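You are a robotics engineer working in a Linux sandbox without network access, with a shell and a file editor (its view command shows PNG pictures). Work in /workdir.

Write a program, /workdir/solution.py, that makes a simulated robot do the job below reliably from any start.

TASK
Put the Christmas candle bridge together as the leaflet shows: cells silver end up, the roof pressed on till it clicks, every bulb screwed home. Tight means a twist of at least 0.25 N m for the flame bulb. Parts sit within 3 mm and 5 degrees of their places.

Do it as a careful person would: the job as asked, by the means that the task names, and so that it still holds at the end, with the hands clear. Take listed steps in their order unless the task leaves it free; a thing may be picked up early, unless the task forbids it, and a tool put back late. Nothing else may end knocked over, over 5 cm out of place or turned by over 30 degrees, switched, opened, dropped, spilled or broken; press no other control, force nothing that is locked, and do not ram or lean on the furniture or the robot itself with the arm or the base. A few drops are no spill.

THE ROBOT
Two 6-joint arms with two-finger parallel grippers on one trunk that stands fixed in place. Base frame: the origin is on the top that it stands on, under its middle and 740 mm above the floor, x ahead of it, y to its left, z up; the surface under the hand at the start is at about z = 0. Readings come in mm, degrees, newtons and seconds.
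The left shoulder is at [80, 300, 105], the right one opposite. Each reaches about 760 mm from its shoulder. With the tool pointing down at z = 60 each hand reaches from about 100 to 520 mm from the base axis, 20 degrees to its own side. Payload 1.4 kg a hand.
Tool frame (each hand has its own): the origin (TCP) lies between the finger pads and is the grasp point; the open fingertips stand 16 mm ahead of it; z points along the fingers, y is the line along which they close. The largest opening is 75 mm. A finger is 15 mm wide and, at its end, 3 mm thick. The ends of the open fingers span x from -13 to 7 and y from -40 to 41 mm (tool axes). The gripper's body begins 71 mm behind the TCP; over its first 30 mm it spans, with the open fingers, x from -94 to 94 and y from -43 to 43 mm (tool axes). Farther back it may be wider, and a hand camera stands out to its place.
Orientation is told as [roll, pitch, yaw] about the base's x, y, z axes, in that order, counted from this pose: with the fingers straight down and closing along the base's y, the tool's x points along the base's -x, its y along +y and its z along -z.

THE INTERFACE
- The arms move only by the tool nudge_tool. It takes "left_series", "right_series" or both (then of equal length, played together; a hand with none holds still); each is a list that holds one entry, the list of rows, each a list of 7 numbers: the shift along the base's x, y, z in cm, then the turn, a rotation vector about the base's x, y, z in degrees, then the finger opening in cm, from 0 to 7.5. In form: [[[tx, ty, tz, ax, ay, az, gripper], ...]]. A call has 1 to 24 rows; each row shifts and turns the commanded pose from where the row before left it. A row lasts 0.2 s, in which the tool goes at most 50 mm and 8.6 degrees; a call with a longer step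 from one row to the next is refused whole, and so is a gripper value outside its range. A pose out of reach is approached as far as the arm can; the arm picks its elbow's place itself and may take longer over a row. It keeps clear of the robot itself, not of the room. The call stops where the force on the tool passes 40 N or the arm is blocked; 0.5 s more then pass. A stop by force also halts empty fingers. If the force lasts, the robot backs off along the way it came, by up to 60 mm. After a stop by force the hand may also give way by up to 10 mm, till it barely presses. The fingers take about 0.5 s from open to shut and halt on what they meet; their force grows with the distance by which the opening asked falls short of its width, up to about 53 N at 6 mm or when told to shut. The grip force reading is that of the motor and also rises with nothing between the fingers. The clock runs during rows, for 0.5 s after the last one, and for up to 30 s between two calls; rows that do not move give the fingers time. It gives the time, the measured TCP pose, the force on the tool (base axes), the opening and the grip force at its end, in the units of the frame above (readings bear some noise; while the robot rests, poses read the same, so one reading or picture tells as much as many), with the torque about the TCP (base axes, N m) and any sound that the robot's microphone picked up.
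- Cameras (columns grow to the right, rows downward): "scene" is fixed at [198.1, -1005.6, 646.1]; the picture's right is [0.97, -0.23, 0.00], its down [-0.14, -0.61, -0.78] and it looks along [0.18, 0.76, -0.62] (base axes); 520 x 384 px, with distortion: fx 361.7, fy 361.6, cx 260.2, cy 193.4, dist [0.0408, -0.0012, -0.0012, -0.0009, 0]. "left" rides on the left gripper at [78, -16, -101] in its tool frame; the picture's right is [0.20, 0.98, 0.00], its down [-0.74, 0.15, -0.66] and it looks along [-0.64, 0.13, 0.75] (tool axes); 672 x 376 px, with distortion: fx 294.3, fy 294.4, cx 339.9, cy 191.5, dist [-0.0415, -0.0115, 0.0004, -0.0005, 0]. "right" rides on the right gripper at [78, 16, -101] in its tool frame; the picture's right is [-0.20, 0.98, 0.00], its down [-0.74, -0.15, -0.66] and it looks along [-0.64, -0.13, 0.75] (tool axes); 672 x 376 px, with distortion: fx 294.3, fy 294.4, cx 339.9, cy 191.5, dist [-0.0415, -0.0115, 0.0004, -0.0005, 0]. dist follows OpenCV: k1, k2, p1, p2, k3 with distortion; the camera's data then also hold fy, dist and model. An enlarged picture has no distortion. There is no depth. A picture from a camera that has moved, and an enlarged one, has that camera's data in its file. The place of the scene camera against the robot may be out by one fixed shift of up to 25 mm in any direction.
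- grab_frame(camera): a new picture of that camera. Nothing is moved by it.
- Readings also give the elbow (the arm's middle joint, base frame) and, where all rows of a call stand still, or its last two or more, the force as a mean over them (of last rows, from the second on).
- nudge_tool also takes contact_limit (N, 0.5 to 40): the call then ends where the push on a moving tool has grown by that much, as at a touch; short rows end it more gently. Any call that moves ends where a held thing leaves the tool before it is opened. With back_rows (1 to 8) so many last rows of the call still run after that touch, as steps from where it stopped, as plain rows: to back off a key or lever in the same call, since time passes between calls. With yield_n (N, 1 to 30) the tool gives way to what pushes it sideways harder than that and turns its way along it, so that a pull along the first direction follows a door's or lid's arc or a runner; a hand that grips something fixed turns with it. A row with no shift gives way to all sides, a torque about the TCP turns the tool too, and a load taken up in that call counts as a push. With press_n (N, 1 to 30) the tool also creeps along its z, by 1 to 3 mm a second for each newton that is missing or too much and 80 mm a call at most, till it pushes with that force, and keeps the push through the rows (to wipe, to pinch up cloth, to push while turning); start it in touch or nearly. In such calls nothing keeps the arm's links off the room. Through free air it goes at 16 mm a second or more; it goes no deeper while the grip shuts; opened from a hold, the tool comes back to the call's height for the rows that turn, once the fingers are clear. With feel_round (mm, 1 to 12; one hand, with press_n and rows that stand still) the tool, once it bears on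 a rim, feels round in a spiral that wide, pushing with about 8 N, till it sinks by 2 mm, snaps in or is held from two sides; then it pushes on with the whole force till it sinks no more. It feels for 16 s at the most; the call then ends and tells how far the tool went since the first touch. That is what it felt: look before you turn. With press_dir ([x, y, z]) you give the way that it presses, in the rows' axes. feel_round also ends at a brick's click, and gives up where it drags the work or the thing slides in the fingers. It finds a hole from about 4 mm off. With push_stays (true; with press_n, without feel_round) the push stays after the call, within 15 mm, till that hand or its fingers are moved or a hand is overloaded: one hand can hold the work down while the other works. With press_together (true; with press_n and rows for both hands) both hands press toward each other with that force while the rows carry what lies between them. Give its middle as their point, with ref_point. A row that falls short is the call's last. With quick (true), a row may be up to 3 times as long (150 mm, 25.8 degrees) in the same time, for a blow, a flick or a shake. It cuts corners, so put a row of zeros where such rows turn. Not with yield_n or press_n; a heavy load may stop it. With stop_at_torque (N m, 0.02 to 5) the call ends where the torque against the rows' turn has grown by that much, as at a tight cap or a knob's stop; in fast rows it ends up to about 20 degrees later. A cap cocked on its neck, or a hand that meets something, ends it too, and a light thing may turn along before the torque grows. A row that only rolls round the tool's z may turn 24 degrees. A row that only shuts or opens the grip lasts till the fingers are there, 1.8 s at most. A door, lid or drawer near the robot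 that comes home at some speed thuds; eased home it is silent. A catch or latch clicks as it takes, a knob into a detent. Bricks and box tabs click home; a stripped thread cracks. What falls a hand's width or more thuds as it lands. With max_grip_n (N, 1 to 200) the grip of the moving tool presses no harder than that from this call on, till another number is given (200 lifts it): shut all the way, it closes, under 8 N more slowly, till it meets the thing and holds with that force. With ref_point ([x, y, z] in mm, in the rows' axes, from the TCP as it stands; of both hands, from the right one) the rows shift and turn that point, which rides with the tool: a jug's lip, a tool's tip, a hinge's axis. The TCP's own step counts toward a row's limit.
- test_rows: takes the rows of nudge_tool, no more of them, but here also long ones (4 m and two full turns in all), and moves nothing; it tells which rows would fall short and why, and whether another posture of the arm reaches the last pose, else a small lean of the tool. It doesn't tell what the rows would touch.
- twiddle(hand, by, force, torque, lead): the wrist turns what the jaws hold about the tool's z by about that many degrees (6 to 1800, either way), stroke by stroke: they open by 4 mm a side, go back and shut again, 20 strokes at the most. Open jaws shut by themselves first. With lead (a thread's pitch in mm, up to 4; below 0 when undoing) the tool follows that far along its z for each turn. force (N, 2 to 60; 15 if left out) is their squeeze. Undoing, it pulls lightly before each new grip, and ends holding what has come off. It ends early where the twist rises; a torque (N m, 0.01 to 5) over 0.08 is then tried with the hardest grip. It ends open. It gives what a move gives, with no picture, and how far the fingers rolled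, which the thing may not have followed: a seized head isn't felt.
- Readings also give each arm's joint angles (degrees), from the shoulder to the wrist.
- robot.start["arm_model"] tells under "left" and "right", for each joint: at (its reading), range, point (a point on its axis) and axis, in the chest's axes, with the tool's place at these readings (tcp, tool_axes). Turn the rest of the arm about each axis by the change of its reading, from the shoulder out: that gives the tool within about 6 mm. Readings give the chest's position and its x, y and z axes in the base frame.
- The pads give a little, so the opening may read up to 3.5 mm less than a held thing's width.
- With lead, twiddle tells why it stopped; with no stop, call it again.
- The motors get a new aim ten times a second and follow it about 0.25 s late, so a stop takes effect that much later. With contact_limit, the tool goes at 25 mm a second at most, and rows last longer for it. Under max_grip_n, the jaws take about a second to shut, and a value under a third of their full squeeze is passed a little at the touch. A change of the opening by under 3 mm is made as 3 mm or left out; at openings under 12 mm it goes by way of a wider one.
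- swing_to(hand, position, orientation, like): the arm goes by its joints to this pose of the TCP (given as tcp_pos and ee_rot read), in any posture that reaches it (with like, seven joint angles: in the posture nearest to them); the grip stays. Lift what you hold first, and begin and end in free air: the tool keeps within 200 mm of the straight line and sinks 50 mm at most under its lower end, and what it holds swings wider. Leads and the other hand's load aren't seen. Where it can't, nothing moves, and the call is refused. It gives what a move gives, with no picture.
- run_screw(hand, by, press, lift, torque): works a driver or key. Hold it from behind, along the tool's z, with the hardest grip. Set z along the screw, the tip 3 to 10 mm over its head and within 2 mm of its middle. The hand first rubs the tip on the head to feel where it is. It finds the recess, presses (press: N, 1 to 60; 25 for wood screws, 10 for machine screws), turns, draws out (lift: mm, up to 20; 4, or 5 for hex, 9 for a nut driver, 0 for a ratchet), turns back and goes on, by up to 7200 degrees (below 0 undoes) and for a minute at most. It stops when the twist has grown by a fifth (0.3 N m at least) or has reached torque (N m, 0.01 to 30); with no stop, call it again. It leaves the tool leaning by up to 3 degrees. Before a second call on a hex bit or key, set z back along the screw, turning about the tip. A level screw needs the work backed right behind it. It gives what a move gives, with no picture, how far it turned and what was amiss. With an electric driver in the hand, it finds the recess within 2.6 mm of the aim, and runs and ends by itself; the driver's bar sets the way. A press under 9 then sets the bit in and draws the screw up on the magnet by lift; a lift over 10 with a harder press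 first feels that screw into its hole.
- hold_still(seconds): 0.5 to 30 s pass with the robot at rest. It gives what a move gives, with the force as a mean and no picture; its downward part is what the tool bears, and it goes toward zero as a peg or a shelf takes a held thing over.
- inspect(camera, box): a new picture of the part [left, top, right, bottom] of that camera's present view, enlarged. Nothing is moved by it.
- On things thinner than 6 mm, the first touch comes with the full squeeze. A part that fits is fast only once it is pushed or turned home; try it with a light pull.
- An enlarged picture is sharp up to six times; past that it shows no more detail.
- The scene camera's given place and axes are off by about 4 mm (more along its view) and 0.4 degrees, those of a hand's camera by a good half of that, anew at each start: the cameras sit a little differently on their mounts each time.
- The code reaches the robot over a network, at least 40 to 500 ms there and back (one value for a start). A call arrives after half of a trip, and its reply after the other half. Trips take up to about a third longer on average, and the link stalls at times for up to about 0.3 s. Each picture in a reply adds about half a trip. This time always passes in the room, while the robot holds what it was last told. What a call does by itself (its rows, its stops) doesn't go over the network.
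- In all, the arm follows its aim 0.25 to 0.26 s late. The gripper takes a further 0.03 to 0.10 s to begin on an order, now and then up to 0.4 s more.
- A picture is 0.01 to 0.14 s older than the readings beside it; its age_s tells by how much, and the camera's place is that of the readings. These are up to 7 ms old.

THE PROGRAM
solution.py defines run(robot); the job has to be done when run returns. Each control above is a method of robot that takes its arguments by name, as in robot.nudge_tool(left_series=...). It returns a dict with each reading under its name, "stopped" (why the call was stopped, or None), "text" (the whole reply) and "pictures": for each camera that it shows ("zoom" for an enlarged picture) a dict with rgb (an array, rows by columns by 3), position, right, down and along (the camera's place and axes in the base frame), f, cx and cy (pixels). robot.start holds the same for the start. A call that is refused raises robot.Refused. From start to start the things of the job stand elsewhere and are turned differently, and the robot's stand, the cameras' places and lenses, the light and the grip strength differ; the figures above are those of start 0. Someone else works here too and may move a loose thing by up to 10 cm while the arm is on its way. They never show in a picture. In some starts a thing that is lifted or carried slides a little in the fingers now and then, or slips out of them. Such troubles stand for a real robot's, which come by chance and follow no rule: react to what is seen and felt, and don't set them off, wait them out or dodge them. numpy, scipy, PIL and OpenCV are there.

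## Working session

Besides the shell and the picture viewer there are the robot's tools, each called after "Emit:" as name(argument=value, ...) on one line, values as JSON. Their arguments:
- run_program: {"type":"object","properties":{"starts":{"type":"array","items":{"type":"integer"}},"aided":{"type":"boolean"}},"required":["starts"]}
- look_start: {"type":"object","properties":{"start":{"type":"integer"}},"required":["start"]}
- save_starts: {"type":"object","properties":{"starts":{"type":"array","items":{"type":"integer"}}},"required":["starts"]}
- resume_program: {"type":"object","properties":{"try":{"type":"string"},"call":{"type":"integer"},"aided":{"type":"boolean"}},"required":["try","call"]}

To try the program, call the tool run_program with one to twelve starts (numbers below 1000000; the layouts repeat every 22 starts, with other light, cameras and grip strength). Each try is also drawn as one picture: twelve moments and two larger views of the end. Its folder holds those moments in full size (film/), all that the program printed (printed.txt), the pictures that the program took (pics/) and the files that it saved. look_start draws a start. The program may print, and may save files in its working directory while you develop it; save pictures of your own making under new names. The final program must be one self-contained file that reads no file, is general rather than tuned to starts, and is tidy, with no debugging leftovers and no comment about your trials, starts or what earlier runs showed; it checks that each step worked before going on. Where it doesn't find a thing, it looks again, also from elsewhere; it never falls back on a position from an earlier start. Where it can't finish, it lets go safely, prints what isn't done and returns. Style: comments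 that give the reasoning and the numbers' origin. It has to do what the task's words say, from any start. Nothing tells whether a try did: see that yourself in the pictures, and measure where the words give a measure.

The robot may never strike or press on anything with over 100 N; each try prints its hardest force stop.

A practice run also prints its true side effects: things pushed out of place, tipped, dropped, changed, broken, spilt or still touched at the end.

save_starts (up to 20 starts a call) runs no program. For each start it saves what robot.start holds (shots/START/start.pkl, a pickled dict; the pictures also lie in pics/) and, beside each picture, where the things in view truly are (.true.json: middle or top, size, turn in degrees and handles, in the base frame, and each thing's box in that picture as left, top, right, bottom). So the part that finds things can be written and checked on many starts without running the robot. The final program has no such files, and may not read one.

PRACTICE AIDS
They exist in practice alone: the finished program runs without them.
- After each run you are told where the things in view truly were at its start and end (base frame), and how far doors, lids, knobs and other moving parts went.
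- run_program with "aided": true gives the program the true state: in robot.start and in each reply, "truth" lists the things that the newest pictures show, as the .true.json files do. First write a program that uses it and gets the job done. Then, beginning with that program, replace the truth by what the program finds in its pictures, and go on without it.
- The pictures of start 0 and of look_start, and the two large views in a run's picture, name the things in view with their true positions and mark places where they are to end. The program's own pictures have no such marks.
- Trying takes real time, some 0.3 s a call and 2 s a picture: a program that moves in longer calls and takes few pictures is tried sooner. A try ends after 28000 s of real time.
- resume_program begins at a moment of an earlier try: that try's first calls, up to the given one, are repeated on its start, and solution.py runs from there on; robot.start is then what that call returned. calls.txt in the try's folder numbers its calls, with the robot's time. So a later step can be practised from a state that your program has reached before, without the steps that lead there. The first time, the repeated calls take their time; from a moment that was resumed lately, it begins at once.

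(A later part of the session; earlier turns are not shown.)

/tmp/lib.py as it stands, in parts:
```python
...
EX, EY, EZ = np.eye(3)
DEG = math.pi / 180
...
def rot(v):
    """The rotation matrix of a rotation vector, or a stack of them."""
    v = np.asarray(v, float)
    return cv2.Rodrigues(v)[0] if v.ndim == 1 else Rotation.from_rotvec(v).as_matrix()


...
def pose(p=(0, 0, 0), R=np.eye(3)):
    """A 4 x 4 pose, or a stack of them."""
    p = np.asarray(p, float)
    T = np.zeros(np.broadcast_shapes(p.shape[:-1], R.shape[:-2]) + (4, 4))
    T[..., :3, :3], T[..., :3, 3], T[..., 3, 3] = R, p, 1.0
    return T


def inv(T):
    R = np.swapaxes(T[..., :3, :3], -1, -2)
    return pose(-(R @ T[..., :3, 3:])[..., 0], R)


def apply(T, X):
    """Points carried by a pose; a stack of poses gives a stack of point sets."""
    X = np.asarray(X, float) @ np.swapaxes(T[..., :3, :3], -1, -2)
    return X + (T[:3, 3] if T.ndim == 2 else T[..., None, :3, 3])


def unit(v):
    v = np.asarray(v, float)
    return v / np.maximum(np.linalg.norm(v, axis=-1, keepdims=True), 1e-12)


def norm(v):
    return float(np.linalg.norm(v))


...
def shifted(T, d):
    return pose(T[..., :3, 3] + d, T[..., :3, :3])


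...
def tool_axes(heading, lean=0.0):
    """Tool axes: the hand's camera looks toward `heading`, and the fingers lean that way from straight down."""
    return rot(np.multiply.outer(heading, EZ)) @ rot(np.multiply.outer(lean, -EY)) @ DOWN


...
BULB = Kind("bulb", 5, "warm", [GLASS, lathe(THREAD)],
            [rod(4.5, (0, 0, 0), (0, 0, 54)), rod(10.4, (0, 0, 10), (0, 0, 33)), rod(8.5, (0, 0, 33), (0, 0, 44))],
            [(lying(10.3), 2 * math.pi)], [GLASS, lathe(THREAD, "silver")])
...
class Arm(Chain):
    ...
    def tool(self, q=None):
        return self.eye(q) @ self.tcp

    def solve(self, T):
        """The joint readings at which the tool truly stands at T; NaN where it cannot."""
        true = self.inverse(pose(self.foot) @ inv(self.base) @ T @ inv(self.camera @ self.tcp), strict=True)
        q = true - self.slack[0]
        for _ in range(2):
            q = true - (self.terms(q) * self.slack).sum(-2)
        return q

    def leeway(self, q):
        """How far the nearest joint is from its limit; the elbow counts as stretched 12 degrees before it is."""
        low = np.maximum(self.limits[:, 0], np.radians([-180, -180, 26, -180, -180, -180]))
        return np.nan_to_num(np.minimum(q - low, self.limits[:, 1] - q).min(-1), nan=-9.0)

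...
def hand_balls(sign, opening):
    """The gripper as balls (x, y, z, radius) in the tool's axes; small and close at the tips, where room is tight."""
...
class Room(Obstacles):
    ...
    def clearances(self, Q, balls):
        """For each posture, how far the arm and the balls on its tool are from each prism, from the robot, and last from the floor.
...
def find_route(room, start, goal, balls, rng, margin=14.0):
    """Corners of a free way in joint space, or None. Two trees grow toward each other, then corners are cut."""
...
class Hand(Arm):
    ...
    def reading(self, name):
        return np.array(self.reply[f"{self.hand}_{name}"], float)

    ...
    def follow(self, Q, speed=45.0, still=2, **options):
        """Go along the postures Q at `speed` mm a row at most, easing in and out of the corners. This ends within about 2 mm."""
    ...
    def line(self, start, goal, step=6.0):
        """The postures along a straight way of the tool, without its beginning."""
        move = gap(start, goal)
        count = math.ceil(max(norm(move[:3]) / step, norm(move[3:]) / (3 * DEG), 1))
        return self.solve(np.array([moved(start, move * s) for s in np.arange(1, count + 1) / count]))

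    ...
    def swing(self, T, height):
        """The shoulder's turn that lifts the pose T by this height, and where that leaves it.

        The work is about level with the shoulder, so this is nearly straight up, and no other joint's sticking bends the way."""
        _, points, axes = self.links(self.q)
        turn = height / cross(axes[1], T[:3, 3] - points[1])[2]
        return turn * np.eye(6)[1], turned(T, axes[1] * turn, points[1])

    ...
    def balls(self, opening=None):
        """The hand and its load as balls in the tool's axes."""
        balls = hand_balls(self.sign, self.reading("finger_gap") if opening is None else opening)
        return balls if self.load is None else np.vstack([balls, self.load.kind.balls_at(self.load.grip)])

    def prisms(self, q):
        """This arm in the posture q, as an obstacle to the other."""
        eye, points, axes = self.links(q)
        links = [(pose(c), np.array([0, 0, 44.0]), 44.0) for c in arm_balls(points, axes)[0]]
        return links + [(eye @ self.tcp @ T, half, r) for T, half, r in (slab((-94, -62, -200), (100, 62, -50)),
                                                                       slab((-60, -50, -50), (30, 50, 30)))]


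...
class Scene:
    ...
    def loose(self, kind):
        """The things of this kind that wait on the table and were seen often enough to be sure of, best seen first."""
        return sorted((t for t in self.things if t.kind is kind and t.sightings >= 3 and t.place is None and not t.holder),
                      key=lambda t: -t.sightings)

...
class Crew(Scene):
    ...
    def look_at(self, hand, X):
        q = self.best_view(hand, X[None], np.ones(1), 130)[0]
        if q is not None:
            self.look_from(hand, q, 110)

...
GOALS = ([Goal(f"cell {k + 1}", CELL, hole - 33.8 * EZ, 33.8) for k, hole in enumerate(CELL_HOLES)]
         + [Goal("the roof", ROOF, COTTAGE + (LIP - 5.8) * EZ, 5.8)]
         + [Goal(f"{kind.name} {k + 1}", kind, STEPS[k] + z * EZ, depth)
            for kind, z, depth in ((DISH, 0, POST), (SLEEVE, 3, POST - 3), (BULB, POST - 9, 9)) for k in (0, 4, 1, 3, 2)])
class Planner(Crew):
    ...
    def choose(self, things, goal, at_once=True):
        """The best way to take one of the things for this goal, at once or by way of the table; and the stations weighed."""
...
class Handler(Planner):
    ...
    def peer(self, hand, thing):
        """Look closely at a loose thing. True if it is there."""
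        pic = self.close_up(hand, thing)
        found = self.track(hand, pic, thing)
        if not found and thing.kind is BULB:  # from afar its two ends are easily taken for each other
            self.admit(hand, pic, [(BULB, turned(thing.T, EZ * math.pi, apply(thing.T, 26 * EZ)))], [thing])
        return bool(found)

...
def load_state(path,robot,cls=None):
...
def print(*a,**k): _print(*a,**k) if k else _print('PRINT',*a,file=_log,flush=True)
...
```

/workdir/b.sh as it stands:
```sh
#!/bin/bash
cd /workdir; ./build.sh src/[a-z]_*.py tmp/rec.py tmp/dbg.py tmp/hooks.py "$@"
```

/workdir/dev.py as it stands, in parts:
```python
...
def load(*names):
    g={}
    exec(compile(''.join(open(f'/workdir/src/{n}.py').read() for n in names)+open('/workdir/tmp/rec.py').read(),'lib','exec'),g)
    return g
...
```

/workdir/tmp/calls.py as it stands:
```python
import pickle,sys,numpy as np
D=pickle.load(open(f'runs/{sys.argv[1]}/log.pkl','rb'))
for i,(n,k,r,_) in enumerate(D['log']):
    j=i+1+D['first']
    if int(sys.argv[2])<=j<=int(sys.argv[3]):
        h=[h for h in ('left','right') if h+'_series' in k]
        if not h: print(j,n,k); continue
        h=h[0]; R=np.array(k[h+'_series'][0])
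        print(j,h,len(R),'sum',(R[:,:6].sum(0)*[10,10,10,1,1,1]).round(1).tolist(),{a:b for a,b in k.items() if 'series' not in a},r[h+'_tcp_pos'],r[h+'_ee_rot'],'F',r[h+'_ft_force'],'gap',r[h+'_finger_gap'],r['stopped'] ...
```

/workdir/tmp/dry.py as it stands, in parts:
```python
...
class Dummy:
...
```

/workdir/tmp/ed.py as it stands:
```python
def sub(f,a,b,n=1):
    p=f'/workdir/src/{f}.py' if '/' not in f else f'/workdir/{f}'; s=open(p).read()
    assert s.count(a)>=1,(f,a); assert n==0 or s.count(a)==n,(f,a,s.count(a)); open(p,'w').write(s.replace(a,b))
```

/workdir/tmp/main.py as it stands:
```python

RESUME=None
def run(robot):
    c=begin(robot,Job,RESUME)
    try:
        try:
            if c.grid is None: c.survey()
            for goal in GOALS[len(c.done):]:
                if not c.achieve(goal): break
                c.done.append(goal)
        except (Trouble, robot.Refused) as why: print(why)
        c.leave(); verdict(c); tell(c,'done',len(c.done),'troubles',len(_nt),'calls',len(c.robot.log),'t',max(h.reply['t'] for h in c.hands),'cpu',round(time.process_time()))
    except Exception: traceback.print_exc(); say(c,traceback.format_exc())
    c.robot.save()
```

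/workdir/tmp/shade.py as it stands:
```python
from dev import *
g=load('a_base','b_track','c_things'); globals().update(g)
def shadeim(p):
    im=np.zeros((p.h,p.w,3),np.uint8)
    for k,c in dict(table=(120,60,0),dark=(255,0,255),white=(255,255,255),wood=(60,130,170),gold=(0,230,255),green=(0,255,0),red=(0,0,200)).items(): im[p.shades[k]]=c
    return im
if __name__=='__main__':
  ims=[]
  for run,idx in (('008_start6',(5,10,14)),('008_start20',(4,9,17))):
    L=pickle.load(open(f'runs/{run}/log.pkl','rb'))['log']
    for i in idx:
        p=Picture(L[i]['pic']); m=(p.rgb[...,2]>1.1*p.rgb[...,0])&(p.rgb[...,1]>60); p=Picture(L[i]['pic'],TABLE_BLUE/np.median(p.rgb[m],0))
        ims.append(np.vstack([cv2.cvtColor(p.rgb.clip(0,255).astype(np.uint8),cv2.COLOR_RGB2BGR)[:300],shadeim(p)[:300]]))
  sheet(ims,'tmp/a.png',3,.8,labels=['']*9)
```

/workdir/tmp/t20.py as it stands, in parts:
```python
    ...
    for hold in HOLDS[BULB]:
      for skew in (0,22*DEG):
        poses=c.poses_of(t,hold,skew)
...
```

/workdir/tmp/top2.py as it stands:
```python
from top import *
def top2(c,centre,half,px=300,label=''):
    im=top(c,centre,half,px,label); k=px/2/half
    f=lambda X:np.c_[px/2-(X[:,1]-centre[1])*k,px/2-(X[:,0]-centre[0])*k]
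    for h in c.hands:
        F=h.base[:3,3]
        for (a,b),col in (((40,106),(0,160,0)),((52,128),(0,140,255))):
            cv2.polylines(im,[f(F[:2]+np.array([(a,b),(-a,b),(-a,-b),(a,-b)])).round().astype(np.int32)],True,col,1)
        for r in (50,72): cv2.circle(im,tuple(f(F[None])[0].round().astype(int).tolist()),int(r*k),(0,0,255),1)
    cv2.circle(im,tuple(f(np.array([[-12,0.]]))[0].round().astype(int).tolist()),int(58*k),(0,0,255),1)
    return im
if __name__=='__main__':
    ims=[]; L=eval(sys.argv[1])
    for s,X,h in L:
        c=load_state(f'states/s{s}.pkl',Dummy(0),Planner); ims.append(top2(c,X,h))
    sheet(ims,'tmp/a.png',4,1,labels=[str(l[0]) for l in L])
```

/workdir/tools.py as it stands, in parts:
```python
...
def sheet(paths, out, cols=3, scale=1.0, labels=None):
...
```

```bash
cd /workdir && cat > tmp/t84.py <<'E'
from top2 import *
c=load_state('runs/033_start84/state198.pkl',Dummy(0),Job)
hand=[h for h in c.hands if h.hand=='right'][0]
print(np.degrees(hand.q).round(1), hand.tool().round(2), hand.opening, hand.reading('finger_gap'))
room=c.room(hand,floor=75,now=True)
for op in (50,54):
    cl=room.clearances(hand.q[None],hand.balls(op))[0]; o=np.argsort(cl)[:6]
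    print([(int(k-len(cl)),round(float(cl[k]),1)) for k in o])
for k in o:
    if k<len(room.prisms): print(k-len(cl),inv(room.prisms[k][0])[:3,3].round(),room.prisms[k][1:3])
print(np.degrees(hand.limits).round())
import time
for floor in (75,0):
  for seed in range(3):
    t=time.time(); w=find_route(c.room(hand,floor=floor,now=True),hand.q,hand.parking,hand.balls(54),np.random.default_rng(seed)); print(floor,None if w is None else len(w),round(time.time()-t,1))
sheet([top2(c,(300,100),330,600)],'tmp/a.png',1,1)
E
./py tmp/t84.py; ./py tmp/calls.py 033_start84 194 203
```

```text
[ 54.2  57.4  27.9  86.2  83.2 -35.9] [[ -0.    -1.     0.03 349.31]
 [ -0.97   0.01   0.24  93.81]
 [ -0.24  -0.03  -0.97  83.99]
 [  0.     0.     0.     1.  ]] 50.4 50.7
[(-1, -8.7), (-33, 3.5), (-32, 11.4), (-46, 15.7), (-53, 16.1), (-49, 16.8)]
[(-1, -8.8), (-33, 5.5), (-32, 13.4), (-46, 13.8), (-53, 14.1), (-49, 17.8)]
-33 [350.  97.  61.] (array([19.2, 32.2, 14.5]), 2.0)
-32 [350.  97.  67.] (array([11. , 32.2, 20.5]), 2.0)
-46 [420.  97. 121.] (array([ 0.,  0., 33.]), 7)
-53 [420.  97.  51.] (array([21.3, 33.4, 37. ]), 2.0)
-49 [350.  97.  49.] (array([15.4, 28.2,  3.3]), 2.0)
[[-148.  173.]
 [ -88.  118.]
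 [   2.  175.]
 [ -88.   88.]
 [   2.  178.]
 [-118.  118.]]
75 3 1.7
75 3 2.5
75 4 3.3
0 3 1.7
0 3 2.5
0 4 3.5
194 right 4 sum [0.0, 0.0, 0.0, 0.0, 0.0, 0.0] {'press_n': 8, 'press_dir': [-0.03789781976368108, -0.05493790530288595, -0.9977703051394573]} [347.0, 87.8, 67.7] [0.3, -11.2, 90.6] F [3.1, 2.2, 9.9] gap 42.6 
195 inspect {'camera': 'right', 'box': [144, 57, 540, 279]}
196 right 3 sum [0.0, 0.0, 0.0, 0.0, 0.0, 0.0] {'max_grip_n': 200} [346.9, 87.7, 65.4] [0.4, -11.0, 90.6] F [-1.8, -3.3, 0.2] gap 50.7 
197 right 5 sum [-1.3, -2.4, 18.2, -0.3, 0.2, 0.0] {} [348.4, 87.6, 83.9] [0.3, -11.2, 90.5] F [0.3, 0.0, 1.8] gap 50.7 
198 inspect {'camera': 'right', 'box': [119, 27, 565, 276]}
199 grab_frame {'camera': 'right'}
200 grab_frame {'camera': 'right'}
201 grab_frame {'camera': 'right'}
202 right 24 sum [-63.3, -640.8, 151.0, 15.6, -7.9, -130.8] {} [282.8, -553.3, 230.9] [-2.2, -20.5, -39.7] F [0.8, -1.4, 1.5] gap 53.8 
203 right 6 sum [-149.2, -29.9, -2.5, 1.1, -1.5, -34.6] {} [134.6, -583.1, 228.9] [-0.3, -19.9, -75.0] F [0.1, -2.4, 1.7] gap 53.8 
```

```bash
cd /workdir && grep -A3 -E "take .* w (15|54|50|61.5)$" runs/03[1-3]*/dev.txt | cut -c1-170 | head -40; cat src/d_belief.py | sed -n 1,80p; sed -n '/class Chain/,$p' src/a_base.py
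```

```text
runs/031_start44/dev.txt:[1141] take bulb right [338.0, -618.0, 11.0] tilt 90 lean 119 w 54
runs/031_start44/dev.txt-[1150]   taken [-0.2, -0.3, -0.5, 0.8, -0.8, -0.5] 141/148 F[0.3, 0.3, -3.0] M[-0.04, -0.03, 0.02] gap 54.0 gf 11.0  
runs/031_start44/dev.txt-[1150] lay [71.0, -639.0, 22.0]
runs/031_start44/dev.txt-[1155]   press 3 (7,) 8.1  F[0.6, -2.1, 5.8] M[-0.03, -0.03, 0.04] gap 54.0 gf 11.6  
--
runs/031_start45/dev.txt:[1127] take bulb right [420.0, -593.0, 11.0] tilt 90 lean -65 w 54
runs/031_start45/dev.txt-[1138]   taken [1.7, 0.3, 1.0, 0.6, -0.2, 0.6] 140/145 F[-0.3, -0.6, -1.8] M[-0.04, -0.01, -0.03] gap 54.0 gf 6.3  
runs/031_start45/dev.txt-[1138] lay [137.0, -20.0, 24.0]
runs/031_start45/dev.txt-[1142]   SLID [-1.1, -0.2, 2.6, 2.2, 0.0, 0.9]
--
runs/031_start45/dev.txt:[1265] take bulb right [437.0, -682.0, 11.0] tilt 90 lean -90 w 54
runs/031_start45/dev.txt-[1275]   taken [-0.6, 0.2, -1.4, 0.0, -0.3, 0.5] 140/143 F[-5.4, 4.6, -2.6] M[-0.01, -0.07, -0.01] gap 53.7 gf 5.2  
runs/031_start45/dev.txt-[1275] lay [227.0, -166.0, 21.0]
runs/031_start45/dev.txt-[1281]   press 3 (7,) 5.9  F[-1.1, 0.9, 4.5] M[-0.01, -0.03, 0.01] gap 53.7 gf 5.2  
--
runs/031_start50/dev.txt:[1259] take bulb right [352.0, -391.0, 10.0] tilt 90 lean 70 w 15
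runs/031_start50/dev.txt-[1268]   SLID [-0.5, 5.0, 3.9, -2.7, -8.1, 7.5]
runs/031_start50/dev.txt-[1268]   taken [0.1, 1.7, 3.2, -3.9, -8.3, 7.3] 112/139 F[0.2, 0.5, -1.6] M[-0.04, -0.04, 0.01] gap 15.4 gf 14.2  
runs/031_start50/dev.txt-[1268] lay [228.0, -80.0, 16.0]
--
runs/031_start55/dev.txt:[934] take bulb right [163.0, 65.0, 9.0] tilt 90 lean 55 w 15
runs/031_start55/dev.txt-[937] TROUBLE the bulb is not where it was ['attempt', 'fetch', 'take']
runs/031_start55/dev.txt-PRINT bulb 4: the bulb is not where it was
runs/031_start55/dev.txt-[938] search (array([196.20707978,  28.60712818,  53.95596924]),) {'least': 1, 'most': 6}
--
runs/031_start55/dev.txt:[1044] take bulb right [405.0, -613.0, 10.0] tilt 90 lean -90 w 54
runs/031_start55/dev.txt-[1053]   taken [0.4, -0.3, -1.8, 0.6, -0.2, -0.0] 143/145 F[3.4, -3.1, 0.4] M[-0.04, -0.03, -0.01] gap 53.9 gf 5.7  
runs/031_start55/dev.txt-[1053] lay [246.0, -43.0, 21.0]
runs/031_start55/dev.txt-[1059]   press 3 (7,) 6.4  F[0.4, 1.5, 5.7] M[-0.03, 0.01, 0.02] gap 53.9 gf 5.1  
--
runs/033_start73/dev.txt:[1090] take bulb right [455.0, -666.0, 11.0] tilt 90 lean -90 w 54
runs/033_start73/dev.txt-[1101]   taken [0.5, 0.1, 0.2, -0.6, -0.5, 0.7] 145/147 F[-5.4, 5.2, -1.5] M[-0.01, -0.02, -0.05] gap 53.6 gf 6.7  
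runs/033_start73/dev.txt-[1101] lay [124.0, 16.0, 23.0]
runs/033_start73/dev.txt-[1107]   press 3 (7,) 7.9  F[0.2, 1.6, 5.5] M[-0.01, 0.01, 0.04] gap 53.6 gf 6.8  
--
runs/033_start83/dev.txt:[776] take bulb right [360.0, -510.0, 11.0] tilt 90 lean 20 w 54
runs/033_start83/dev.txt-[786]   taken [0.1, -0.3, -2.1, 0.9, -0.9, -0.1] 119/147 F[-1.1, -0.2, -2.6] M[-0.03, -0.04, 0.01] gap 54.1 gf 8.1  
runs/033_start83/dev.txt-[786] lay [161.0, -571.0, 18.0]
runs/033_start83/dev.txt-[791]   press 3 (7,) 6.6  F[0.0, 1.9, 4.9] M[0.03, 0.04, 0.02] gap 54.1 gf 7.1  
--


# ---------------------------------------------------------------- what is known, and how well

class Arm(Chain):
    """An arm together with the errors of its readings, which are some millimetres and degrees.

    The errors are a pose of the foot, a pose of the camera on the wrist, and five terms for each joint: an offset,
    an eccentric encoder (sine, cosine), sag under the links' weight, and a rest that only holds nearby."""
    WEIGHTS = np.array([12.0, 10.0, 4.5, 3.5, 7.0])  # newtons; rough values do, since the sag per N m is learned
    NEARBY, NEARBY_RANGE = 0.08 * DEG, 10 * DEG
    DOUBT = np.r_[[12, 12, 8], np.radians(np.r_[[1.5] * 3, [1, 1, 1, 3, 3, 3], [0.25] * 12, [0, .1, .1, .5, .5, .5]]),
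                  [NEARBY] * 6, [4, 4, 4], np.radians([1.5] * 3)]

    def __init__(self, start, hand):
        super().__init__(start, hand)
        self.hand = hand
        self.base, self.slack = pose(self.foot), np.zeros((5, 6))
        self.camera = inv(read_pose(start, hand)) @ Picture(start["pictures"][hand]).given
        self.tcp = inv(self.camera)  # the point between the pads, as the camera sees it
        self.q = self.inverse(read_pose(start, hand))

    def terms(self, q):
        T, points, axes = self.frames(q)
        middles = np.concatenate([(points[..., 1:5, :] + points[..., 2:6, :]) / 2,
                                  points[..., 5:, :] + 70 * T[..., None, :3, 2]], -2)
        carried = np.triu(np.ones((6, 5)), -1) * self.WEIGHTS / 1000
        moments = carried @ middles - carried.sum(1)[:, None] * points
        torque = moments[..., 0] * axes[..., 1] - moments[..., 1] * axes[..., 0]
        return np.stack([np.ones_like(q), np.sin(q), np.cos(q), torque, np.ones_like(q)], -2)

    def links(self, q):
        """For joint readings q: the camera's true pose, and the joints' true points and axes."""
        T, points, axes = self.frames(q + (self.terms(q) * self.slack).sum(-2))
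        B = self.base @ pose(-self.foot)
        return B @ T @ self.camera, apply(B, points), axes @ B[:3, :3].T

    def eye(self, q=None):
        return self.links(self.q if q is None else q)[0]

    def tool(self, q=None):
        return self.eye(q) @ self.tcp

    def solve(self, T):
        """The joint readings at which the tool truly stands at T; NaN where it cannot."""
        true = self.inverse(pose(self.foot) @ inv(self.base) @ T @ inv(self.camera @ self.tcp), strict=True)
        q = true - self.slack[0]
        for _ in range(2):
            q = true - (self.terms(q) * self.slack).sum(-2)
        return q

    def leeway(self, q):
        """How far the nearest joint is from its limit; the elbow counts as stretched 12 degrees before it is."""
        low = np.maximum(self.limits[:, 0], np.radians([-180, -180, 26, -180, -180, -180]))
        return np.nan_to_num(np.minimum(q - low, self.limits[:, 1] - q).min(-1), nan=-9.0)

    def effect(self, X):
        """How each error term moves a thing at X that rides with the camera."""
        eye, points, axes = self.links(self.q)

        def about(directions, origins):
            return np.vstack([cross(directions, X - origins).T, directions.T])

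        joints = about(axes, points)
        return np.hstack([np.eye(6)[:, :3], about(np.eye(3), self.base[:3, 3]), *(joints * t for t in self.terms(self.q)),
                          np.vstack([eye[:3, :3], np.zeros((3, 3))]), about(eye[:3, :3].T, eye[:3, 3])])

    def amend(self, step):
        self.base = moved(self.base, step[:6])
        self.slack = self.slack + step[6:36].reshape(5, 6)
        self.camera = self.camera @ pose(step[36:39], rot(step[39:]))


class Thing:
    """Something on the table. `holder` is the arm that carries it, and `grip` its pose in that tool's axes."""

    def __init__(self, kind, T):
        self.kind, self.T = kind, T
        self.holder = self.grip = self.grip_doubt = self.hold = self.place = None
        self.sightings = self.misses = self.failures = 0
class Chain:
    """One arm's kinematics. The link lengths are those of robot.start["arm_model"] folded back to zero angles.

    Its third joint never moves and is left out. All methods also take stacks."""
    SHOULDER, UPPER, FORE, WRIST, REACH, OFFSET = 20.0, 264.0, (-60.0, 245.0), 74.0, 166.3, 44.0

    def __init__(self, start, hand):
        model = start["arm_model"][hand]
        self.sign = 1.0 if hand == "right" else -1.0
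        self.foot = np.array([*model["point"][0][:2], start["chest position"][2]]).round()
        self.limits = np.radians(np.delete(np.array(model["range"], float), 2, axis=0))

    def frames(self, q):
        """The tool's pose, and a point on and the direction of each joint's axis."""
        s, q = self.sign, np.asarray(q)[..., None]
        q1, q2, q3, q4, q5, q6 = (q[..., k, :] for k in range(6))
        out, n = np.cos(q1) * EX + s * np.sin(q1) * EY, np.cos(q1) * EY - s * np.sin(q1) * EX

        def tipped(a):
            return out * np.sin(a) + EZ * np.cos(a), out * np.cos(a) - EZ * np.sin(a)

        shoulder = self.foot + self.SHOULDER * out
        elbow = shoulder + self.UPPER * tipped(q2)[0]
        u, v = tipped(q2 + q3)
        wrist = elbow + self.FORE[1] * u + self.FORE[0] * v
        u, v = tipped(q2 + q3 + q4)
        centre = wrist + self.WRIST * u
        z = u * np.sin(q5) + s * n * np.cos(q5)
        w = cross(z, v)
        x, y = v * np.cos(q6) + s * w * np.sin(q6), w * np.cos(q6) - s * v * np.sin(q6)
        return (pose(centre + self.REACH * z + self.OFFSET * x, np.stack([x, y, z], -1)),
                np.stack([self.foot + 0 * n, shoulder, elbow, wrist, centre, centre], -2),
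                np.stack([s * EZ + 0 * n, n, n, n, s * v, s * z], -2))

    def forward(self, q):
        return self.frames(q)[0]

    def inverse(self, T, strict=False):
        """Joint angles with the elbow up, limits unchecked. Out of reach they are the nearest, or NaN if `strict`."""
        s = self.sign
        x, y, z = (T[..., :3, k] for k in range(3))
        centre = T[..., :3, 3] - self.REACH * z - self.OFFSET * x - self.foot
        q1 = np.arctan2(centre[..., 1], centre[..., 0])
        c, d = np.cos(q1), np.sin(q1)
        z_out, z_across = z[..., 0] * c + z[..., 1] * d, z[..., 1] * c - z[..., 0] * d
        pitch = np.arctan2(z_out, z[..., 2]) % (2 * math.pi)
        q5 = np.arctan2(np.hypot(z_out, z[..., 2]), s * z_across)
        r = np.hypot(centre[..., 0], centre[..., 1]) - self.WRIST * np.sin(pitch) - self.SHOULDER
        h = centre[..., 2] - self.WRIST * np.cos(pitch)
        fore = math.hypot(*self.FORE)
        bend = (r * r + h * h - self.UPPER ** 2 - fore ** 2) / (2 * self.UPPER * fore)
        bend = np.arccos(np.where(strict & (np.abs(bend) > 1), np.nan, bend.clip(-1, 1)))
        q2 = np.arctan2(r, h) - np.arctan2(fore * np.sin(bend), self.UPPER + fore * np.cos(bend))
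        q3 = bend - math.atan2(*self.FORE)
        v = np.stack([c * np.cos(pitch), d * np.cos(pitch), -np.sin(pitch)], -1)
        q6 = s * np.arctan2(-(y * v).sum(-1), (x * v).sum(-1))
        return np.stack([s * q1, q2, q3, wrap(pitch - q2 - q3), q5, q6], -1)
```

```bash
cd /workdir && cp -r src old/v033 && cat > tmp/e1.py <<'E'
from ed import sub
sub('i_plan',"if abs(R[2, 2]) < 0.6 for y","if abs(R[2, 2]) < 0.75 for y")
sub('i_plan',"""        self.mishaps = []  # the tool's poses at which taking a part has failed
""","""        self.mishaps = []  # the tool's poses at which taking a part has failed
        self.dead_ends = 0  # how often no way was found to a part for the present goal

    def margin(self):
        \"\"\"The least room round the hand. Where there is no other way it may brush a thing: its model is on the large side.\"\"\"
        return 0.8 - 0.9 * self.dead_ends
""")
sub('i_plan',"clear.min(1) > 0.8,","clear.min(1) > self.margin(),")
sub('j_hand',"hand.balls()).min() > -0.3:","hand.balls()).min() > self.margin() - 1.1:")
sub('j_hand','''        """Go straight up by this much, or as far as the joints allow."""
        Q = hand.line(hand.tool(), shifted(hand.tool(), height * EZ), 3)
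        Q = Q[np.cumprod(hand.leeway(Q) > min(hand.leeway(hand.q), 0.7 * DEG)) > 0]
        if len(Q):
            hand.follow(Q, 30)
''','''        """Go straight up by this much; from where a joint is at its end, the shoulder alone does the rest."""
        goal = shifted(hand.tool(), height * EZ)
        Q = hand.line(hand.tool(), goal, 3)
        Q = np.vstack([hand.q, Q[np.cumprod(hand.leeway(Q) > min(hand.leeway(hand.q), 0.7 * DEG)) > 0]])
        T = hand.tool(Q[-1])
        Q[-1] += hand.swing(T, goal[2, 3] - T[2, 3])[0]
        hand.follow(Q, 30)
''')
sub('j_hand',"""        Q[-1] += hand.swing(T, goal[2, 3] - T[2, 3])[0]
        hand.follow(Q, 30)
""","""        hand.follow(np.vstack([Q, Q[-1] + hand.swing(T, goal[2, 3] - T[2, 3])[0]]), 30)
""")
sub('l_job',"self.done, self.wanted, self.dead_ends = [], None, 0","self.done, self.wanted = [], None")
sub('l_job',"""        self.dead_ends += 1
        raise""","""        self.dead_ends += 1
        for thing in things:  # it may only seem so because it was seen from afar
            X = apply(thing.T, thing.kind.centre)
            hand = min(self.hands, key=lambda h: norm(X - h.foot))
            self.look_at(hand, X)
            if thing in self.things:
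                self.peer(hand, thing)
        raise""")
sub('l_job',"if self.dead_ends > 2:","if self.dead_ends > 4:")
E
./py tmp/e1.py; ./b.sh tmp/main.py; cat ed.py | head -20; sed -i 's/for skew in (0,22\*DEG):/for skew in (0,22*DEG,32*DEG):/' tmp/t20.py; ./py tmp/t20.py | grep "^\["
```

```text
[ 539. -400.   11.] 20.6 0 78 [(3.8, -1, 35), (3.8, -1, 30), (3.8, -1, 40)]
[ 539. -400.   11.] 20.6 22 161 [(3.8, -1, 35), (3.8, -1, 30), (3.8, -1, 40)]
[ 539. -400.   11.] 20.6 32 160 [(3.8, -1, 35), (3.8, -1, 30), (3.8, -1, 40)]
[ 539. -400.   11.] 54 0 169 [(-4.0, -27, 10), (-4.0, -27, 20), (-4.0, -27, 15)]
[ 539. -400.   11.] 15 0 126 [(3.7, -1, 10), (3.1, -27, 10), (3.1, -27, 15)]
[ 703. -590.   10.] 20.6 0 25 [(-42.4, -1, 66), (-53.9, -1, 71), (-64.6, -1, 75)]
[ 703. -590.   10.] 20.6 22 46 [(-18.9, -1, 57), (-28.6, -1, 60), (-30.7, -1, 62)]
[ 703. -590.   10.] 20.6 32 48 [(-26.1, -1, 60), (-28.6, -1, 60), (-30.7, -1, 62)]
[ 703. -590.   10.] 54 0 17 [(-71.6, -1, 80), (-78.0, -1, 80), (-81.9, -1, 85)]
[ 703. -590.   10.] 15 0 no IK
[ 725. -392.   11.] 20.6 0 55 [(-9.1, -8, 51), (-9.3, -8, 53), (-9.8, -8, 57)]
[ 725. -392.   11.] 20.6 22 106 [(-2.2, -6, 53), (-11.8, -8, 53), (-13.2, -6, 57)]
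[ 725. -392.   11.] 20.6 32 91 [(-12.1, -8, 51), (-12.9, -8, 57), (-13.2, -8, 55)]
[ 725. -392.   11.] 54 0 no IK
[ 725. -392.   11.] 15 0 6 [(-6.7, -26, 46), (-8.2, -26, 46), (-8.6, -26, 48)]
[ 638. -354.   10.] 20.6 0 62 [(-4.0, -8, 46), (-4.0, -8, 51), (-4.2, -8, 40)]
[ 638. -354.   10.] 20.6 22 145 [(-4.6, -8, 25), (-4.6, -8, 28), (-4.6, -8, 32)]
[ 638. -354.   10.] 20.6 32 104 [(-4.6, -8, 25), (-4.6, -8, 28), (-4.6, -8, 32)]
[ 638. -354.   10.] 54 0 64 [(-1.3, -8, 40), (-2.2, -8, 45), (-2.9, -8, 50)]
[ 638. -354.   10.] 15 0 48 [(-4.0, -8, 35), (-4.0, -8, 35), (-4.0, -8, 35)]cat: ed.py: No such file or directory
```

```bash
cd /workdir && cat > tmp/t20b.py <<'E'
from rs import *
c=load_state('states/s20.pkl',Dummy(0),Job)
hand=[h for h in c.hands if h.hand=='right'][0]
b=max(c.loose(BULB),key=lambda t:norm(t.T[:2,3]-hand.foot[:2]))
print([round(norm((apply(b.T,h*EZ)-hand.foot)[:2])) for h in (0,24,43,54)], hand.base[:3,3])
d=unit((apply(b.T,43*EZ)-hand.foot)*(1,1,0)); az=math.atan2(d[1],d[0])
balls=hand_balls(hand.sign,27)
for lean in range(30,66,5):
  out=[]
  for yaw in (0,20,35):
    R=rot(EZ*(az+yaw*DEG))@tool_axes(0,lean*DEG)
    if R[:2,2]@d[:2]<0: R=rot(EZ*(az+yaw*DEG))@tool_axes(0,-lean*DEG)
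    for rise in (0,35):
        rs=np.arange(600,780,1.0); X=hand.foot*(1,1,0)+rs[:,None]*d+(0,0,10+rise)
        T=pose(X,np.broadcast_to(R,(len(rs),3,3)))@pose((0,0,-13))
        ok=hand.leeway(hand.solve(T))>2.5*DEG
        out.append(int(rs[ok].max()) if ok.any() else 0)
    T=pose((0,0,10),R)@pose((0,0,-13)); Z=apply(T,balls[:,:3])[:,2]-balls[:,3]
  print(lean,out,'lowest',Z.min().round(1),balls[Z.argmin()].round(),'cam',Z[-1].round(1))
E
./py tmp/t20b.py; ./py - <<'E'
import json,glob
for s in (20,):
    for f in glob.glob(f'shots/{s}/pics/*scene.true.json'):
        d=json.load(open(f)); 
        for t in (d if isinstance(d,list) else d.get('things',d)): print({k:v for k,v in t.items() if k in('name','centre','size','turn','middle')}) if isinstance(t,dict) else print(t)
E
```

```text
[725, 707, 694, 686] [  60.93 -301.94  102.87]
30 [0, 0, 0, 0, 0, 0] lowest 4.4 [ 5. 15. 14.  2.] cam 54.8
35 [622, 611, 615, 604, 601, 0] lowest 4.1 [ 5. 15. 14.  2.] cam 42.9
40 [645, 635, 637, 626, 620, 609] lowest 3.8 [ 5. 15. 14.  2.] cam 30.7
45 [667, 657, 657, 648, 638, 628] lowest 3.5 [ 5. 15. 14.  2.] cam 18.2
50 [687, 679, 677, 668, 656, 647] lowest 3.3 [ 5. 15. 14.  2.] cam 5.4
55 [706, 699, 696, 688, 673, 665] lowest -7.4 [  84.   16. -108.   18.] cam -7.4
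60 [724, 718, 713, 706, 688, 682] lowest -20.2 [  84.   16. -108.   18.] cam -20.2
65 [740, 735, 728, 723, 703, 697] lowest -33.0 [  84.   16. -108.   18.] cam -33.0
{'name': 'drip dish', 'centre': [135.0, 219.0, 6.0], 'size': [42.0, 40.0, 12.0]}
{'name': 'candle sleeve', 'centre': [13.0, -134.0, 31.0], 'size': [22.0, 22.0, 62.0]}
{'name': 'drip dish', 'centre': [208.0, -275.0, 6.0], 'size': [42.0, 40.0, 12.0]}
{'name': 'drip dish', 'centre': [138.0, -125.0, 6.0], 'size': [42.0, 40.0, 12.0]}
{'name': 'candle sleeve', 'centre': [15.0, 105.0, 31.0], 'size': [22.0, 22.0, 62.0]}
{'name': 'drip dish', 'centre': [311.0, 178.0, 6.0], 'size': [42.0, 40.0, 12.0]}
{'name': 'candle sleeve', 'centre': [107.0, -42.0, 31.0], 'size': [22.0, 22.0, 62.0]}
{'name': 'drip dish', 'centre': [320.0, -300.0, 6.0], 'size': [42.0, 40.0, 12.0]}
{'name': 'candle sleeve', 'centre': [105.0, -189.0, 31.0], 'size': [22.0, 22.0, 62.0]}
{'name': 'green cell', 'centre': [163.0, -347.0, 25.0], 'size': [14.0, 14.0, 50.0]}
{'name': 'green cell', 'centre': [386.0, -492.0, 25.0], 'size': [14.0, 14.0, 50.0]}
{'name': 'flame bulb', 'centre': [700.0, -601.0, 10.0], 'size': [21.0, 21.0, 54.0]}
{'name': 'flame bulb', 'centre': [538.0, -408.0, 10.0], 'size': [21.0, 21.0, 54.0]}
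{'name': 'flame bulb', 'centre': [355.0, -339.0, 10.0], 'size': [21.0, 21.0, 54.0]}
{'name': 'flame bulb', 'centre': [725.0, -402.0, 10.0], 'size': [21.0, 21.0, 54.0]}
{'name': 'flame bulb', 'centre': [638.0, -363.0, 10.0], 'size': [21.0, 21.0, 54.0]}
```

```bash
cd /workdir && cat > tmp/t68c.py <<'E'
from rs import *
for p in ('runs/033_start68/state1313.pkl','runs/033_start68/state1316.pkl'):
    c=load_state(p,Dummy(0),Job)
    for d in range(3):
        c.dead_ends=d; t0=time.time(); r,st=c.choose(c.loose(BULB),GOALS[-1]); print(d,r[0],r[3].width if len(r)>1 else None,round(time.time()-t0,1))
E
./py tmp/t68c.py; cat tmp/main.py; time ./py tmp/dry3.py 2 | tail -5; rm -rf runs/031_*/pics runs/02*_*/pics; df -h /workdir | tail -1
```

```text
0 inf None 1.3
1 10.988966334286582 54 1.3
2 10.988969822591933 54 1.4
0 inf None 1.3
1 10.990420555514895 54 1.3
2 11.098014315251628 54 1.4

RESUME=None
def run(robot):
    c=begin(robot,Job,RESUME)
    try:
        try:
            if c.grid is None: c.survey()
            for goal in GOALS[len(c.done):]:
                if not c.achieve(goal): break
                c.done.append(goal)
        except (Trouble, robot.Refused) as why: print(why)
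        c.leave(); verdict(c); tell(c,'done',len(c.done),'troubles',len(_nt),'calls',len(c.robot.log),'t',max(h.reply['t'] for h in c.hands),'cpu',round(time.process_time()))
    except Exception: traceback.print_exc(); say(c,traceback.format_exc())
    c.robot.save()
done 18 troubles 0 calls 424 t 1 cpu 38
/dev/vda        252G  9.0G   73G  11% /
real	0m38.469s
user	0m36.584s
sys	0m1.204s
```

Emit:
run_program(starts=[90,70,71,74], aided=true)

```text
start 90: the program ran to its end; ended at 2213 s after 1473 calls; force stops 0; side effects: none; picture: runs/034_start90/film.png
truly, at the start (base frame, mm): drip dish middle [287.0, 371.0, 6.0], turned -163.0 degrees; candle sleeve middle [328.0, 340.0, 10.0], turned 55.0 degrees; drip dish middle [453.0, 471.0, 6.0], turned -10.0 degrees; candle sleeve middle [278.0, 430.0, 31.0], turned -17.0 degrees; drip dish middle [270.0, 239.0, 6.0], turned 39.0 degrees; candle sleeve middle [449.0, 378.0, 31.0], turned 68.0 degrees; drip dish middle [232.0, -13.0, 6.0], turned 107.0 degrees; drip dish middle [119.0, -74.0, 6.0], turned 53.0 degrees; candle sleeve middle [192.0, 313.0, 31.0], turned -11.0 degrees; green cell middle [285.0, 51.0, 25.0], turned 78.0 degrees; green cell middle [329.0, -492.0, 25.0], turned -5.0 degrees; flame bulb middle [269.0, -270.0, 10.0], turned -149.0 degrees; flame bulb middle [349.0, -396.0, 10.0], turned -1.0 degrees; flame bulb middle [411.0, -519.0, 10.0], turned -66.0 degrees; flame bulb middle [229.0, -248.0, 10.0], turned 7.0 degrees; flame bulb middle [202.0, -328.0, 10.0], turned -7.0 degrees
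truly, at the end (base frame, mm): drip dish middle [413.0, 73.0, 70.0], turned 177.0 degrees; candle sleeve middle [414.0, 1.0, 122.0], turned -144.0 degrees; drip dish middle [414.0, 1.0, 94.0], turned -10.0 degrees; candle sleeve middle [413.0, -71.0, 98.0], turned -11.0 degrees; drip dish middle [413.0, 144.0, 46.0], turned 22.0 degrees; candle sleeve middle [412.0, -143.0, 74.0], turned 28.0 degrees; drip dish middle [413.0, -71.0, 70.0], turned 76.0 degrees; candle sleeve middle [413.0, 144.0, 74.0], turned -58.0 degrees; drip dish middle [412.0, -143.0, 46.0], turned 5.0 degrees; candle sleeve middle [413.0, 73.0, 98.0], turned -99.0 degrees; flame bulb middle [413.0, -71.0, 148.0], turned 28.0 degrees; flame bulb middle [413.0, 145.0, 124.0], turned -101.0 degrees; flame bulb middle [413.0, 73.0, 148.0], turned 38.0 degrees; flame bulb middle [413.0, -143.0, 124.0], turned 25.0 degrees; cottage roof middle [343.0, 1.0, 67.0], turned 90.0 degrees; bulb holder middle [384.0, -338.0, 9.0], turned -89.0 degrees
VERDICT ['green cell []']
done 18 troubles 1 calls 1473 t 2211.6 cpu 88

start 70: the program ran to its end; ended at 2080 s after 1190 calls; force stops 0; side effects: none; picture: runs/034_start70/film.png
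truly, at the start (base frame, mm): drip dish middle [298.0, 95.0, 6.0], turned -79.0 degrees; candle sleeve middle [85.0, 86.0, 18.0], turned 48.0 degrees; drip dish middle [116.0, 73.0, 6.0], turned -66.0 degrees; candle sleeve middle [269.0, -77.0, 31.0], turned 164.0 degrees; drip dish middle [532.0, 161.0, 6.0], turned -167.0 degrees; candle sleeve middle [303.0, 25.0, 31.0], turned 104.0 degrees; drip dish middle [250.0, -255.0, 6.0], turned -18.0 degrees; drip dish middle [195.0, -135.0, 6.0], turned 73.0 degrees; green cell middle [194.0, -290.0, 25.0], turned 64.0 degrees; green cell middle [292.0, -593.0, 25.0], turned -108.0 degrees; flame bulb middle [463.0, -661.0, 10.0], turned 12.0 degrees; flame bulb middle [482.0, -471.0, 10.0], turned -117.0 degrees; flame bulb middle [178.0, -604.0, 10.0], turned 79.0 degrees; flame bulb middle [347.0, -538.0, 10.0], turned -114.0 degrees; flame bulb middle [347.0, -706.0, 10.0], turned 100.0 degrees; cottage roof middle [219.0, -717.0, 21.0], turned 70.0 degrees
truly, at the end (base frame, mm): drip dish middle [413.0, -443.0, 46.0], turned -139.0 degrees; candle sleeve middle [412.0, -228.0, 98.0], turned 78.0 degrees; drip dish middle [412.0, -298.0, 94.0], turned -156.0 degrees; candle sleeve middle [412.0, -444.0, 74.0], turned 7.0 degrees; drip dish middle [412.0, -227.0, 70.0], turned 153.0 degrees; candle sleeve middle [412.0, -155.0, 74.0], turned -16.0 degrees; drip dish middle [412.0, -371.0, 70.0], turned -49.0 degrees; candle sleeve middle [412.0, -371.0, 98.0], turned 89.0 degrees; drip dish middle [413.0, -155.0, 46.0], turned 26.0 degrees; candle sleeve middle [412.0, -299.0, 122.0], turned 127.0 degrees; flame bulb middle [412.0, -371.0, 148.0], turned -58.0 degrees; flame bulb middle [412.0, -443.0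, 124.0], turned 40.0 degrees; flame bulb middle [412.0, -155.0, 124.0], turned -69.0 degrees; flame bulb middle [412.0, -227.0, 148.0], turned 82.0 degrees; flame bulb middle [412.0, -299.0, 172.0], turned -62.0 degrees; cottage roof middle [342.0, -299.0, 67.0], turned 91.0 degrees
VERDICT ['green cell []']
done 18 troubles 0 calls 1190 t 2077.7 cpu 82

start 71: the program ran to its end; ended at 2432 s after 1351 calls; force stops 0; side effects: none; picture: runs/034_start71/film.png
truly, at the start (base frame, mm): drip dish middle [299.0, 280.0, 6.0], turned -161.0 degrees; candle sleeve middle [565.0, 71.0, 31.0], turned -169.0 degrees; drip dish middle [76.0, 112.0, 6.0], turned -167.0 degrees; drip dish middle [465.0, 284.0, 6.0], turned -132.0 degrees; candle sleeve middle [375.0, 37.0, 43.0], turned -52.0 degrees; drip dish middle [570.0, 40.0, 6.0], turned -117.0 degrees; candle sleeve middle [375.0, 316.0, 31.0], turned 56.0 degrees; drip dish middle [223.0, 56.0, 6.0], turned -65.0 degrees; candle sleeve middle [229.0, 114.0, 31.0], turned 30.0 degrees; green cell middle [128.0, -111.0, 25.0], turned -48.0 degrees; green cell middle [246.0, -271.0, 25.0], turned -98.0 degrees; flame bulb middle [182.0, -379.0, 10.0], turned 45.0 degrees; flame bulb middle [377.0, -682.0, 10.0], turned -23.0 degrees; flame bulb middle [388.0, -741.0, 10.0], turned -162.0 degrees; flame bulb middle [319.0, -449.0, 10.0], turned 155.0 degrees; flame bulb middle [458.0, -700.0, 10.0], turned -51.0 degrees
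truly, at the end (base frame, mm): drip dish middle [413.0, -281.0, 70.0], turned -150.0 degrees; candle sleeve middle [415.0, -137.0, 98.0], turned 129.0 degrees; drip dish middle [413.0, -353.0, 46.0], turned -59.0 degrees; drip dish middle [415.0, -137.0, 70.0], turned 94.0 degrees; candle sleeve middle [412.0, -353.0, 74.0], turned -156.0 degrees; drip dish middle [414.0, -209.0, 94.0], turned -162.0 degrees; candle sleeve middle [414.0, -209.0, 122.0], turned 46.0 degrees; candle sleeve middle [413.0, -281.0, 98.0], turned -13.0 degrees; flame bulb middle [412.0, -353.0, 124.0], turned 173.0 degrees; flame bulb middle [414.0, -209.0, 172.0], turned 51.0 degrees; flame bulb middle [414.0, -137.0, 148.0], turned -90.0 degrees; flame bulb middle [415.0, -65.0, 124.0], turned -87.0 degrees; flame bulb middle [413.0, -281.0, 148.0], turned 133.0 degrees; cottage roof middle [344.0, -208.0, 67.0], turned 90.0 degrees; cell holder middle [255.0, -380.0, 11.0], turned -90.0 degrees; bulb holder middle [390.0, -545.0, 9.0], turned -90.0 degrees
VERDICT ['green cell []']
done 18 troubles 3 calls 1351 t 2428.6 cpu 82

start 74: the program ran to its end; ended at 2045 s after 1483 calls; force stops 0; side effects: none; picture: runs/034_start74/film.png
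truly, at the start (base frame, mm): drip dish middle [605.0, 270.0, 6.0], turned 52.0 degrees; candle sleeve middle [379.0, 400.0, 31.0], turned -76.0 degrees; drip dish middle [289.0, 434.0, 6.0], turned 103.0 degrees; candle sleeve middle [450.0, 135.0, 10.0], turned -96.0 degrees; drip dish middle [288.0, 239.0, 6.0], turned 76.0 degrees; candle sleeve middle [206.0, 78.0, 31.0], turned -171.0 degrees; drip dish middle [93.0, 68.0, 6.0], turned -72.0 degrees; candle sleeve middle [187.0, 397.0, 31.0], turned -52.0 degrees; drip dish middle [245.0, 20.0, 6.0], turned 113.0 degrees; candle sleeve middle [169.0, 253.0, 31.0], turned 65.0 degrees; green cell middle [197.0, -84.0, 25.0], turned -2.0 degrees; flame bulb middle [413.0, -595.0, 10.0], turned -63.0 degrees; flame bulb middle [450.0, -466.0, 10.0], turned -25.0 degrees; flame bulb middle [464.0, -561.0, 10.0], turned -169.0 degrees; flame bulb middle [339.0, -351.0, 10.0], turned -77.0 degrees; flame bulb middle [480.0, -378.0, 10.0], turned -1.0 degrees
truly, at the end (base frame, mm): drip dish middle [406.0, -26.0, 70.0], turned 0.0 degrees; candle sleeve middle [404.0, -169.0, 98.0], turned -117.0 degrees; drip dish middle [405.0, -97.0, 94.0], turned 138.0 degrees; candle sleeve middle [450.0, 135.0, 10.0], turned -96.0 degrees; drip dish middle [405.0, -170.0, 70.0], turned 65.0 degrees; candle sleeve middle [406.0, -98.0, 122.0], turned -141.0 degrees; drip dish middle [403.0, -241.0, 46.0], turned -103.0 degrees; candle sleeve middle [407.0, -26.0, 98.0], turned -98.0 degrees; drip dish middle [408.0, 46.0, 46.0], turned 69.0 degrees; candle sleeve middle [409.0, 46.0, 74.0], turned -36.0 degrees; flame bulb middle [406.0, -98.0, 172.0], turned -29.0 degrees; flame bulb middle [407.0, -26.0, 148.0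], turned -110.0 degrees; flame bulb middle [408.0, 46.0, 124.0], turned -9.0 degrees; flame bulb middle [404.0, -242.0, 124.0], turned 66.0 degrees; flame bulb middle [405.0, -170.0, 148.0], turned -104.0 degrees; cottage roof middle [336.0, -96.0, 67.0], turned 90.0 degrees
VERDICT ['green cell []', 'candle sleeve [(74, 0), (98, 0), (98, 0), (122, 0)]']
done 18 troubles 4 calls 1483 t 2044.7 cpu 89
```

```bash
cd /workdir; for s in 90 71 74; do grep -H -E "TROUBLE|NONE|peer failed" runs/034_start$s/dev.txt | cut -c10-150; done; grep -n "== sleeve" runs/034_start74/dev.txt
```

```text
start90/dev.txt:[333] TROUBLE the dish does not go in ['achieve', 'attempt', 'thread']
start71/dev.txt:[386] TROUBLE the dish does not sit in the fingers as it should ['attempt', 'fetch', 'take']
start71/dev.txt:[525]   peer failed 44/190
start71/dev.txt:[626]   examine bulb 1 28/116 48/76 NONE bridge [-1.5, 0.2, -0.4]
start71/dev.txt:[627]   examine bulb 1 31/105 49/75 NONE bridge [-1.5, 0.2, -0.4]
start71/dev.txt:[630]   examine bulb 1 7/51 27/44 NONE bridge [-1.6, 0.1, -0.4]
start71/dev.txt:[633]   examine bulb 1 9/97 90/94 NONE bridge [-1.4, -0.2, -0.4]
start71/dev.txt:[633] TROUBLE it does not sit in its place ['<module>', 'run', 'achieve', 'attempt']
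start71/dev.txt:[753] TROUBLE the way is out of reach ['attempt', 'fetch', 'take', 'straight']
start74/dev.txt:[239]   peer failed 193/395
start74/dev.txt:[315] TROUBLE the dish does not sit in the fingers as it should ['attempt', 'fetch', 'take']
start74/dev.txt:[428] TROUBLE the way is out of reach ['attempt', 'thread', 'line_up', 'straight']
start74/dev.txt:[523]   examine sleeve 1 56/95 149/195 NONE bridge [-7.6, 2.9, -0.5]
start74/dev.txt:[524]   examine sleeve 1 11/39 168/188 NONE bridge [-8.0, 2.8, -0.3]
start74/dev.txt:[527]   examine sleeve 1 21/166 82/109 NONE bridge [-7.8, 1.7, -0.6]
start74/dev.txt:[1180] TROUBLE the way is out of reach ['attempt', 'thread', 'line_up', 'straight']
start74/dev.txt:[1194] TROUBLE the bulb is not where it was ['attempt', 'fetch', 'take']
261:[470] == sleeve 1
306:[530] == sleeve 5
322:[561] == sleeve 2
352:[612] == sleeve 4
413:[702] == sleeve 3
```

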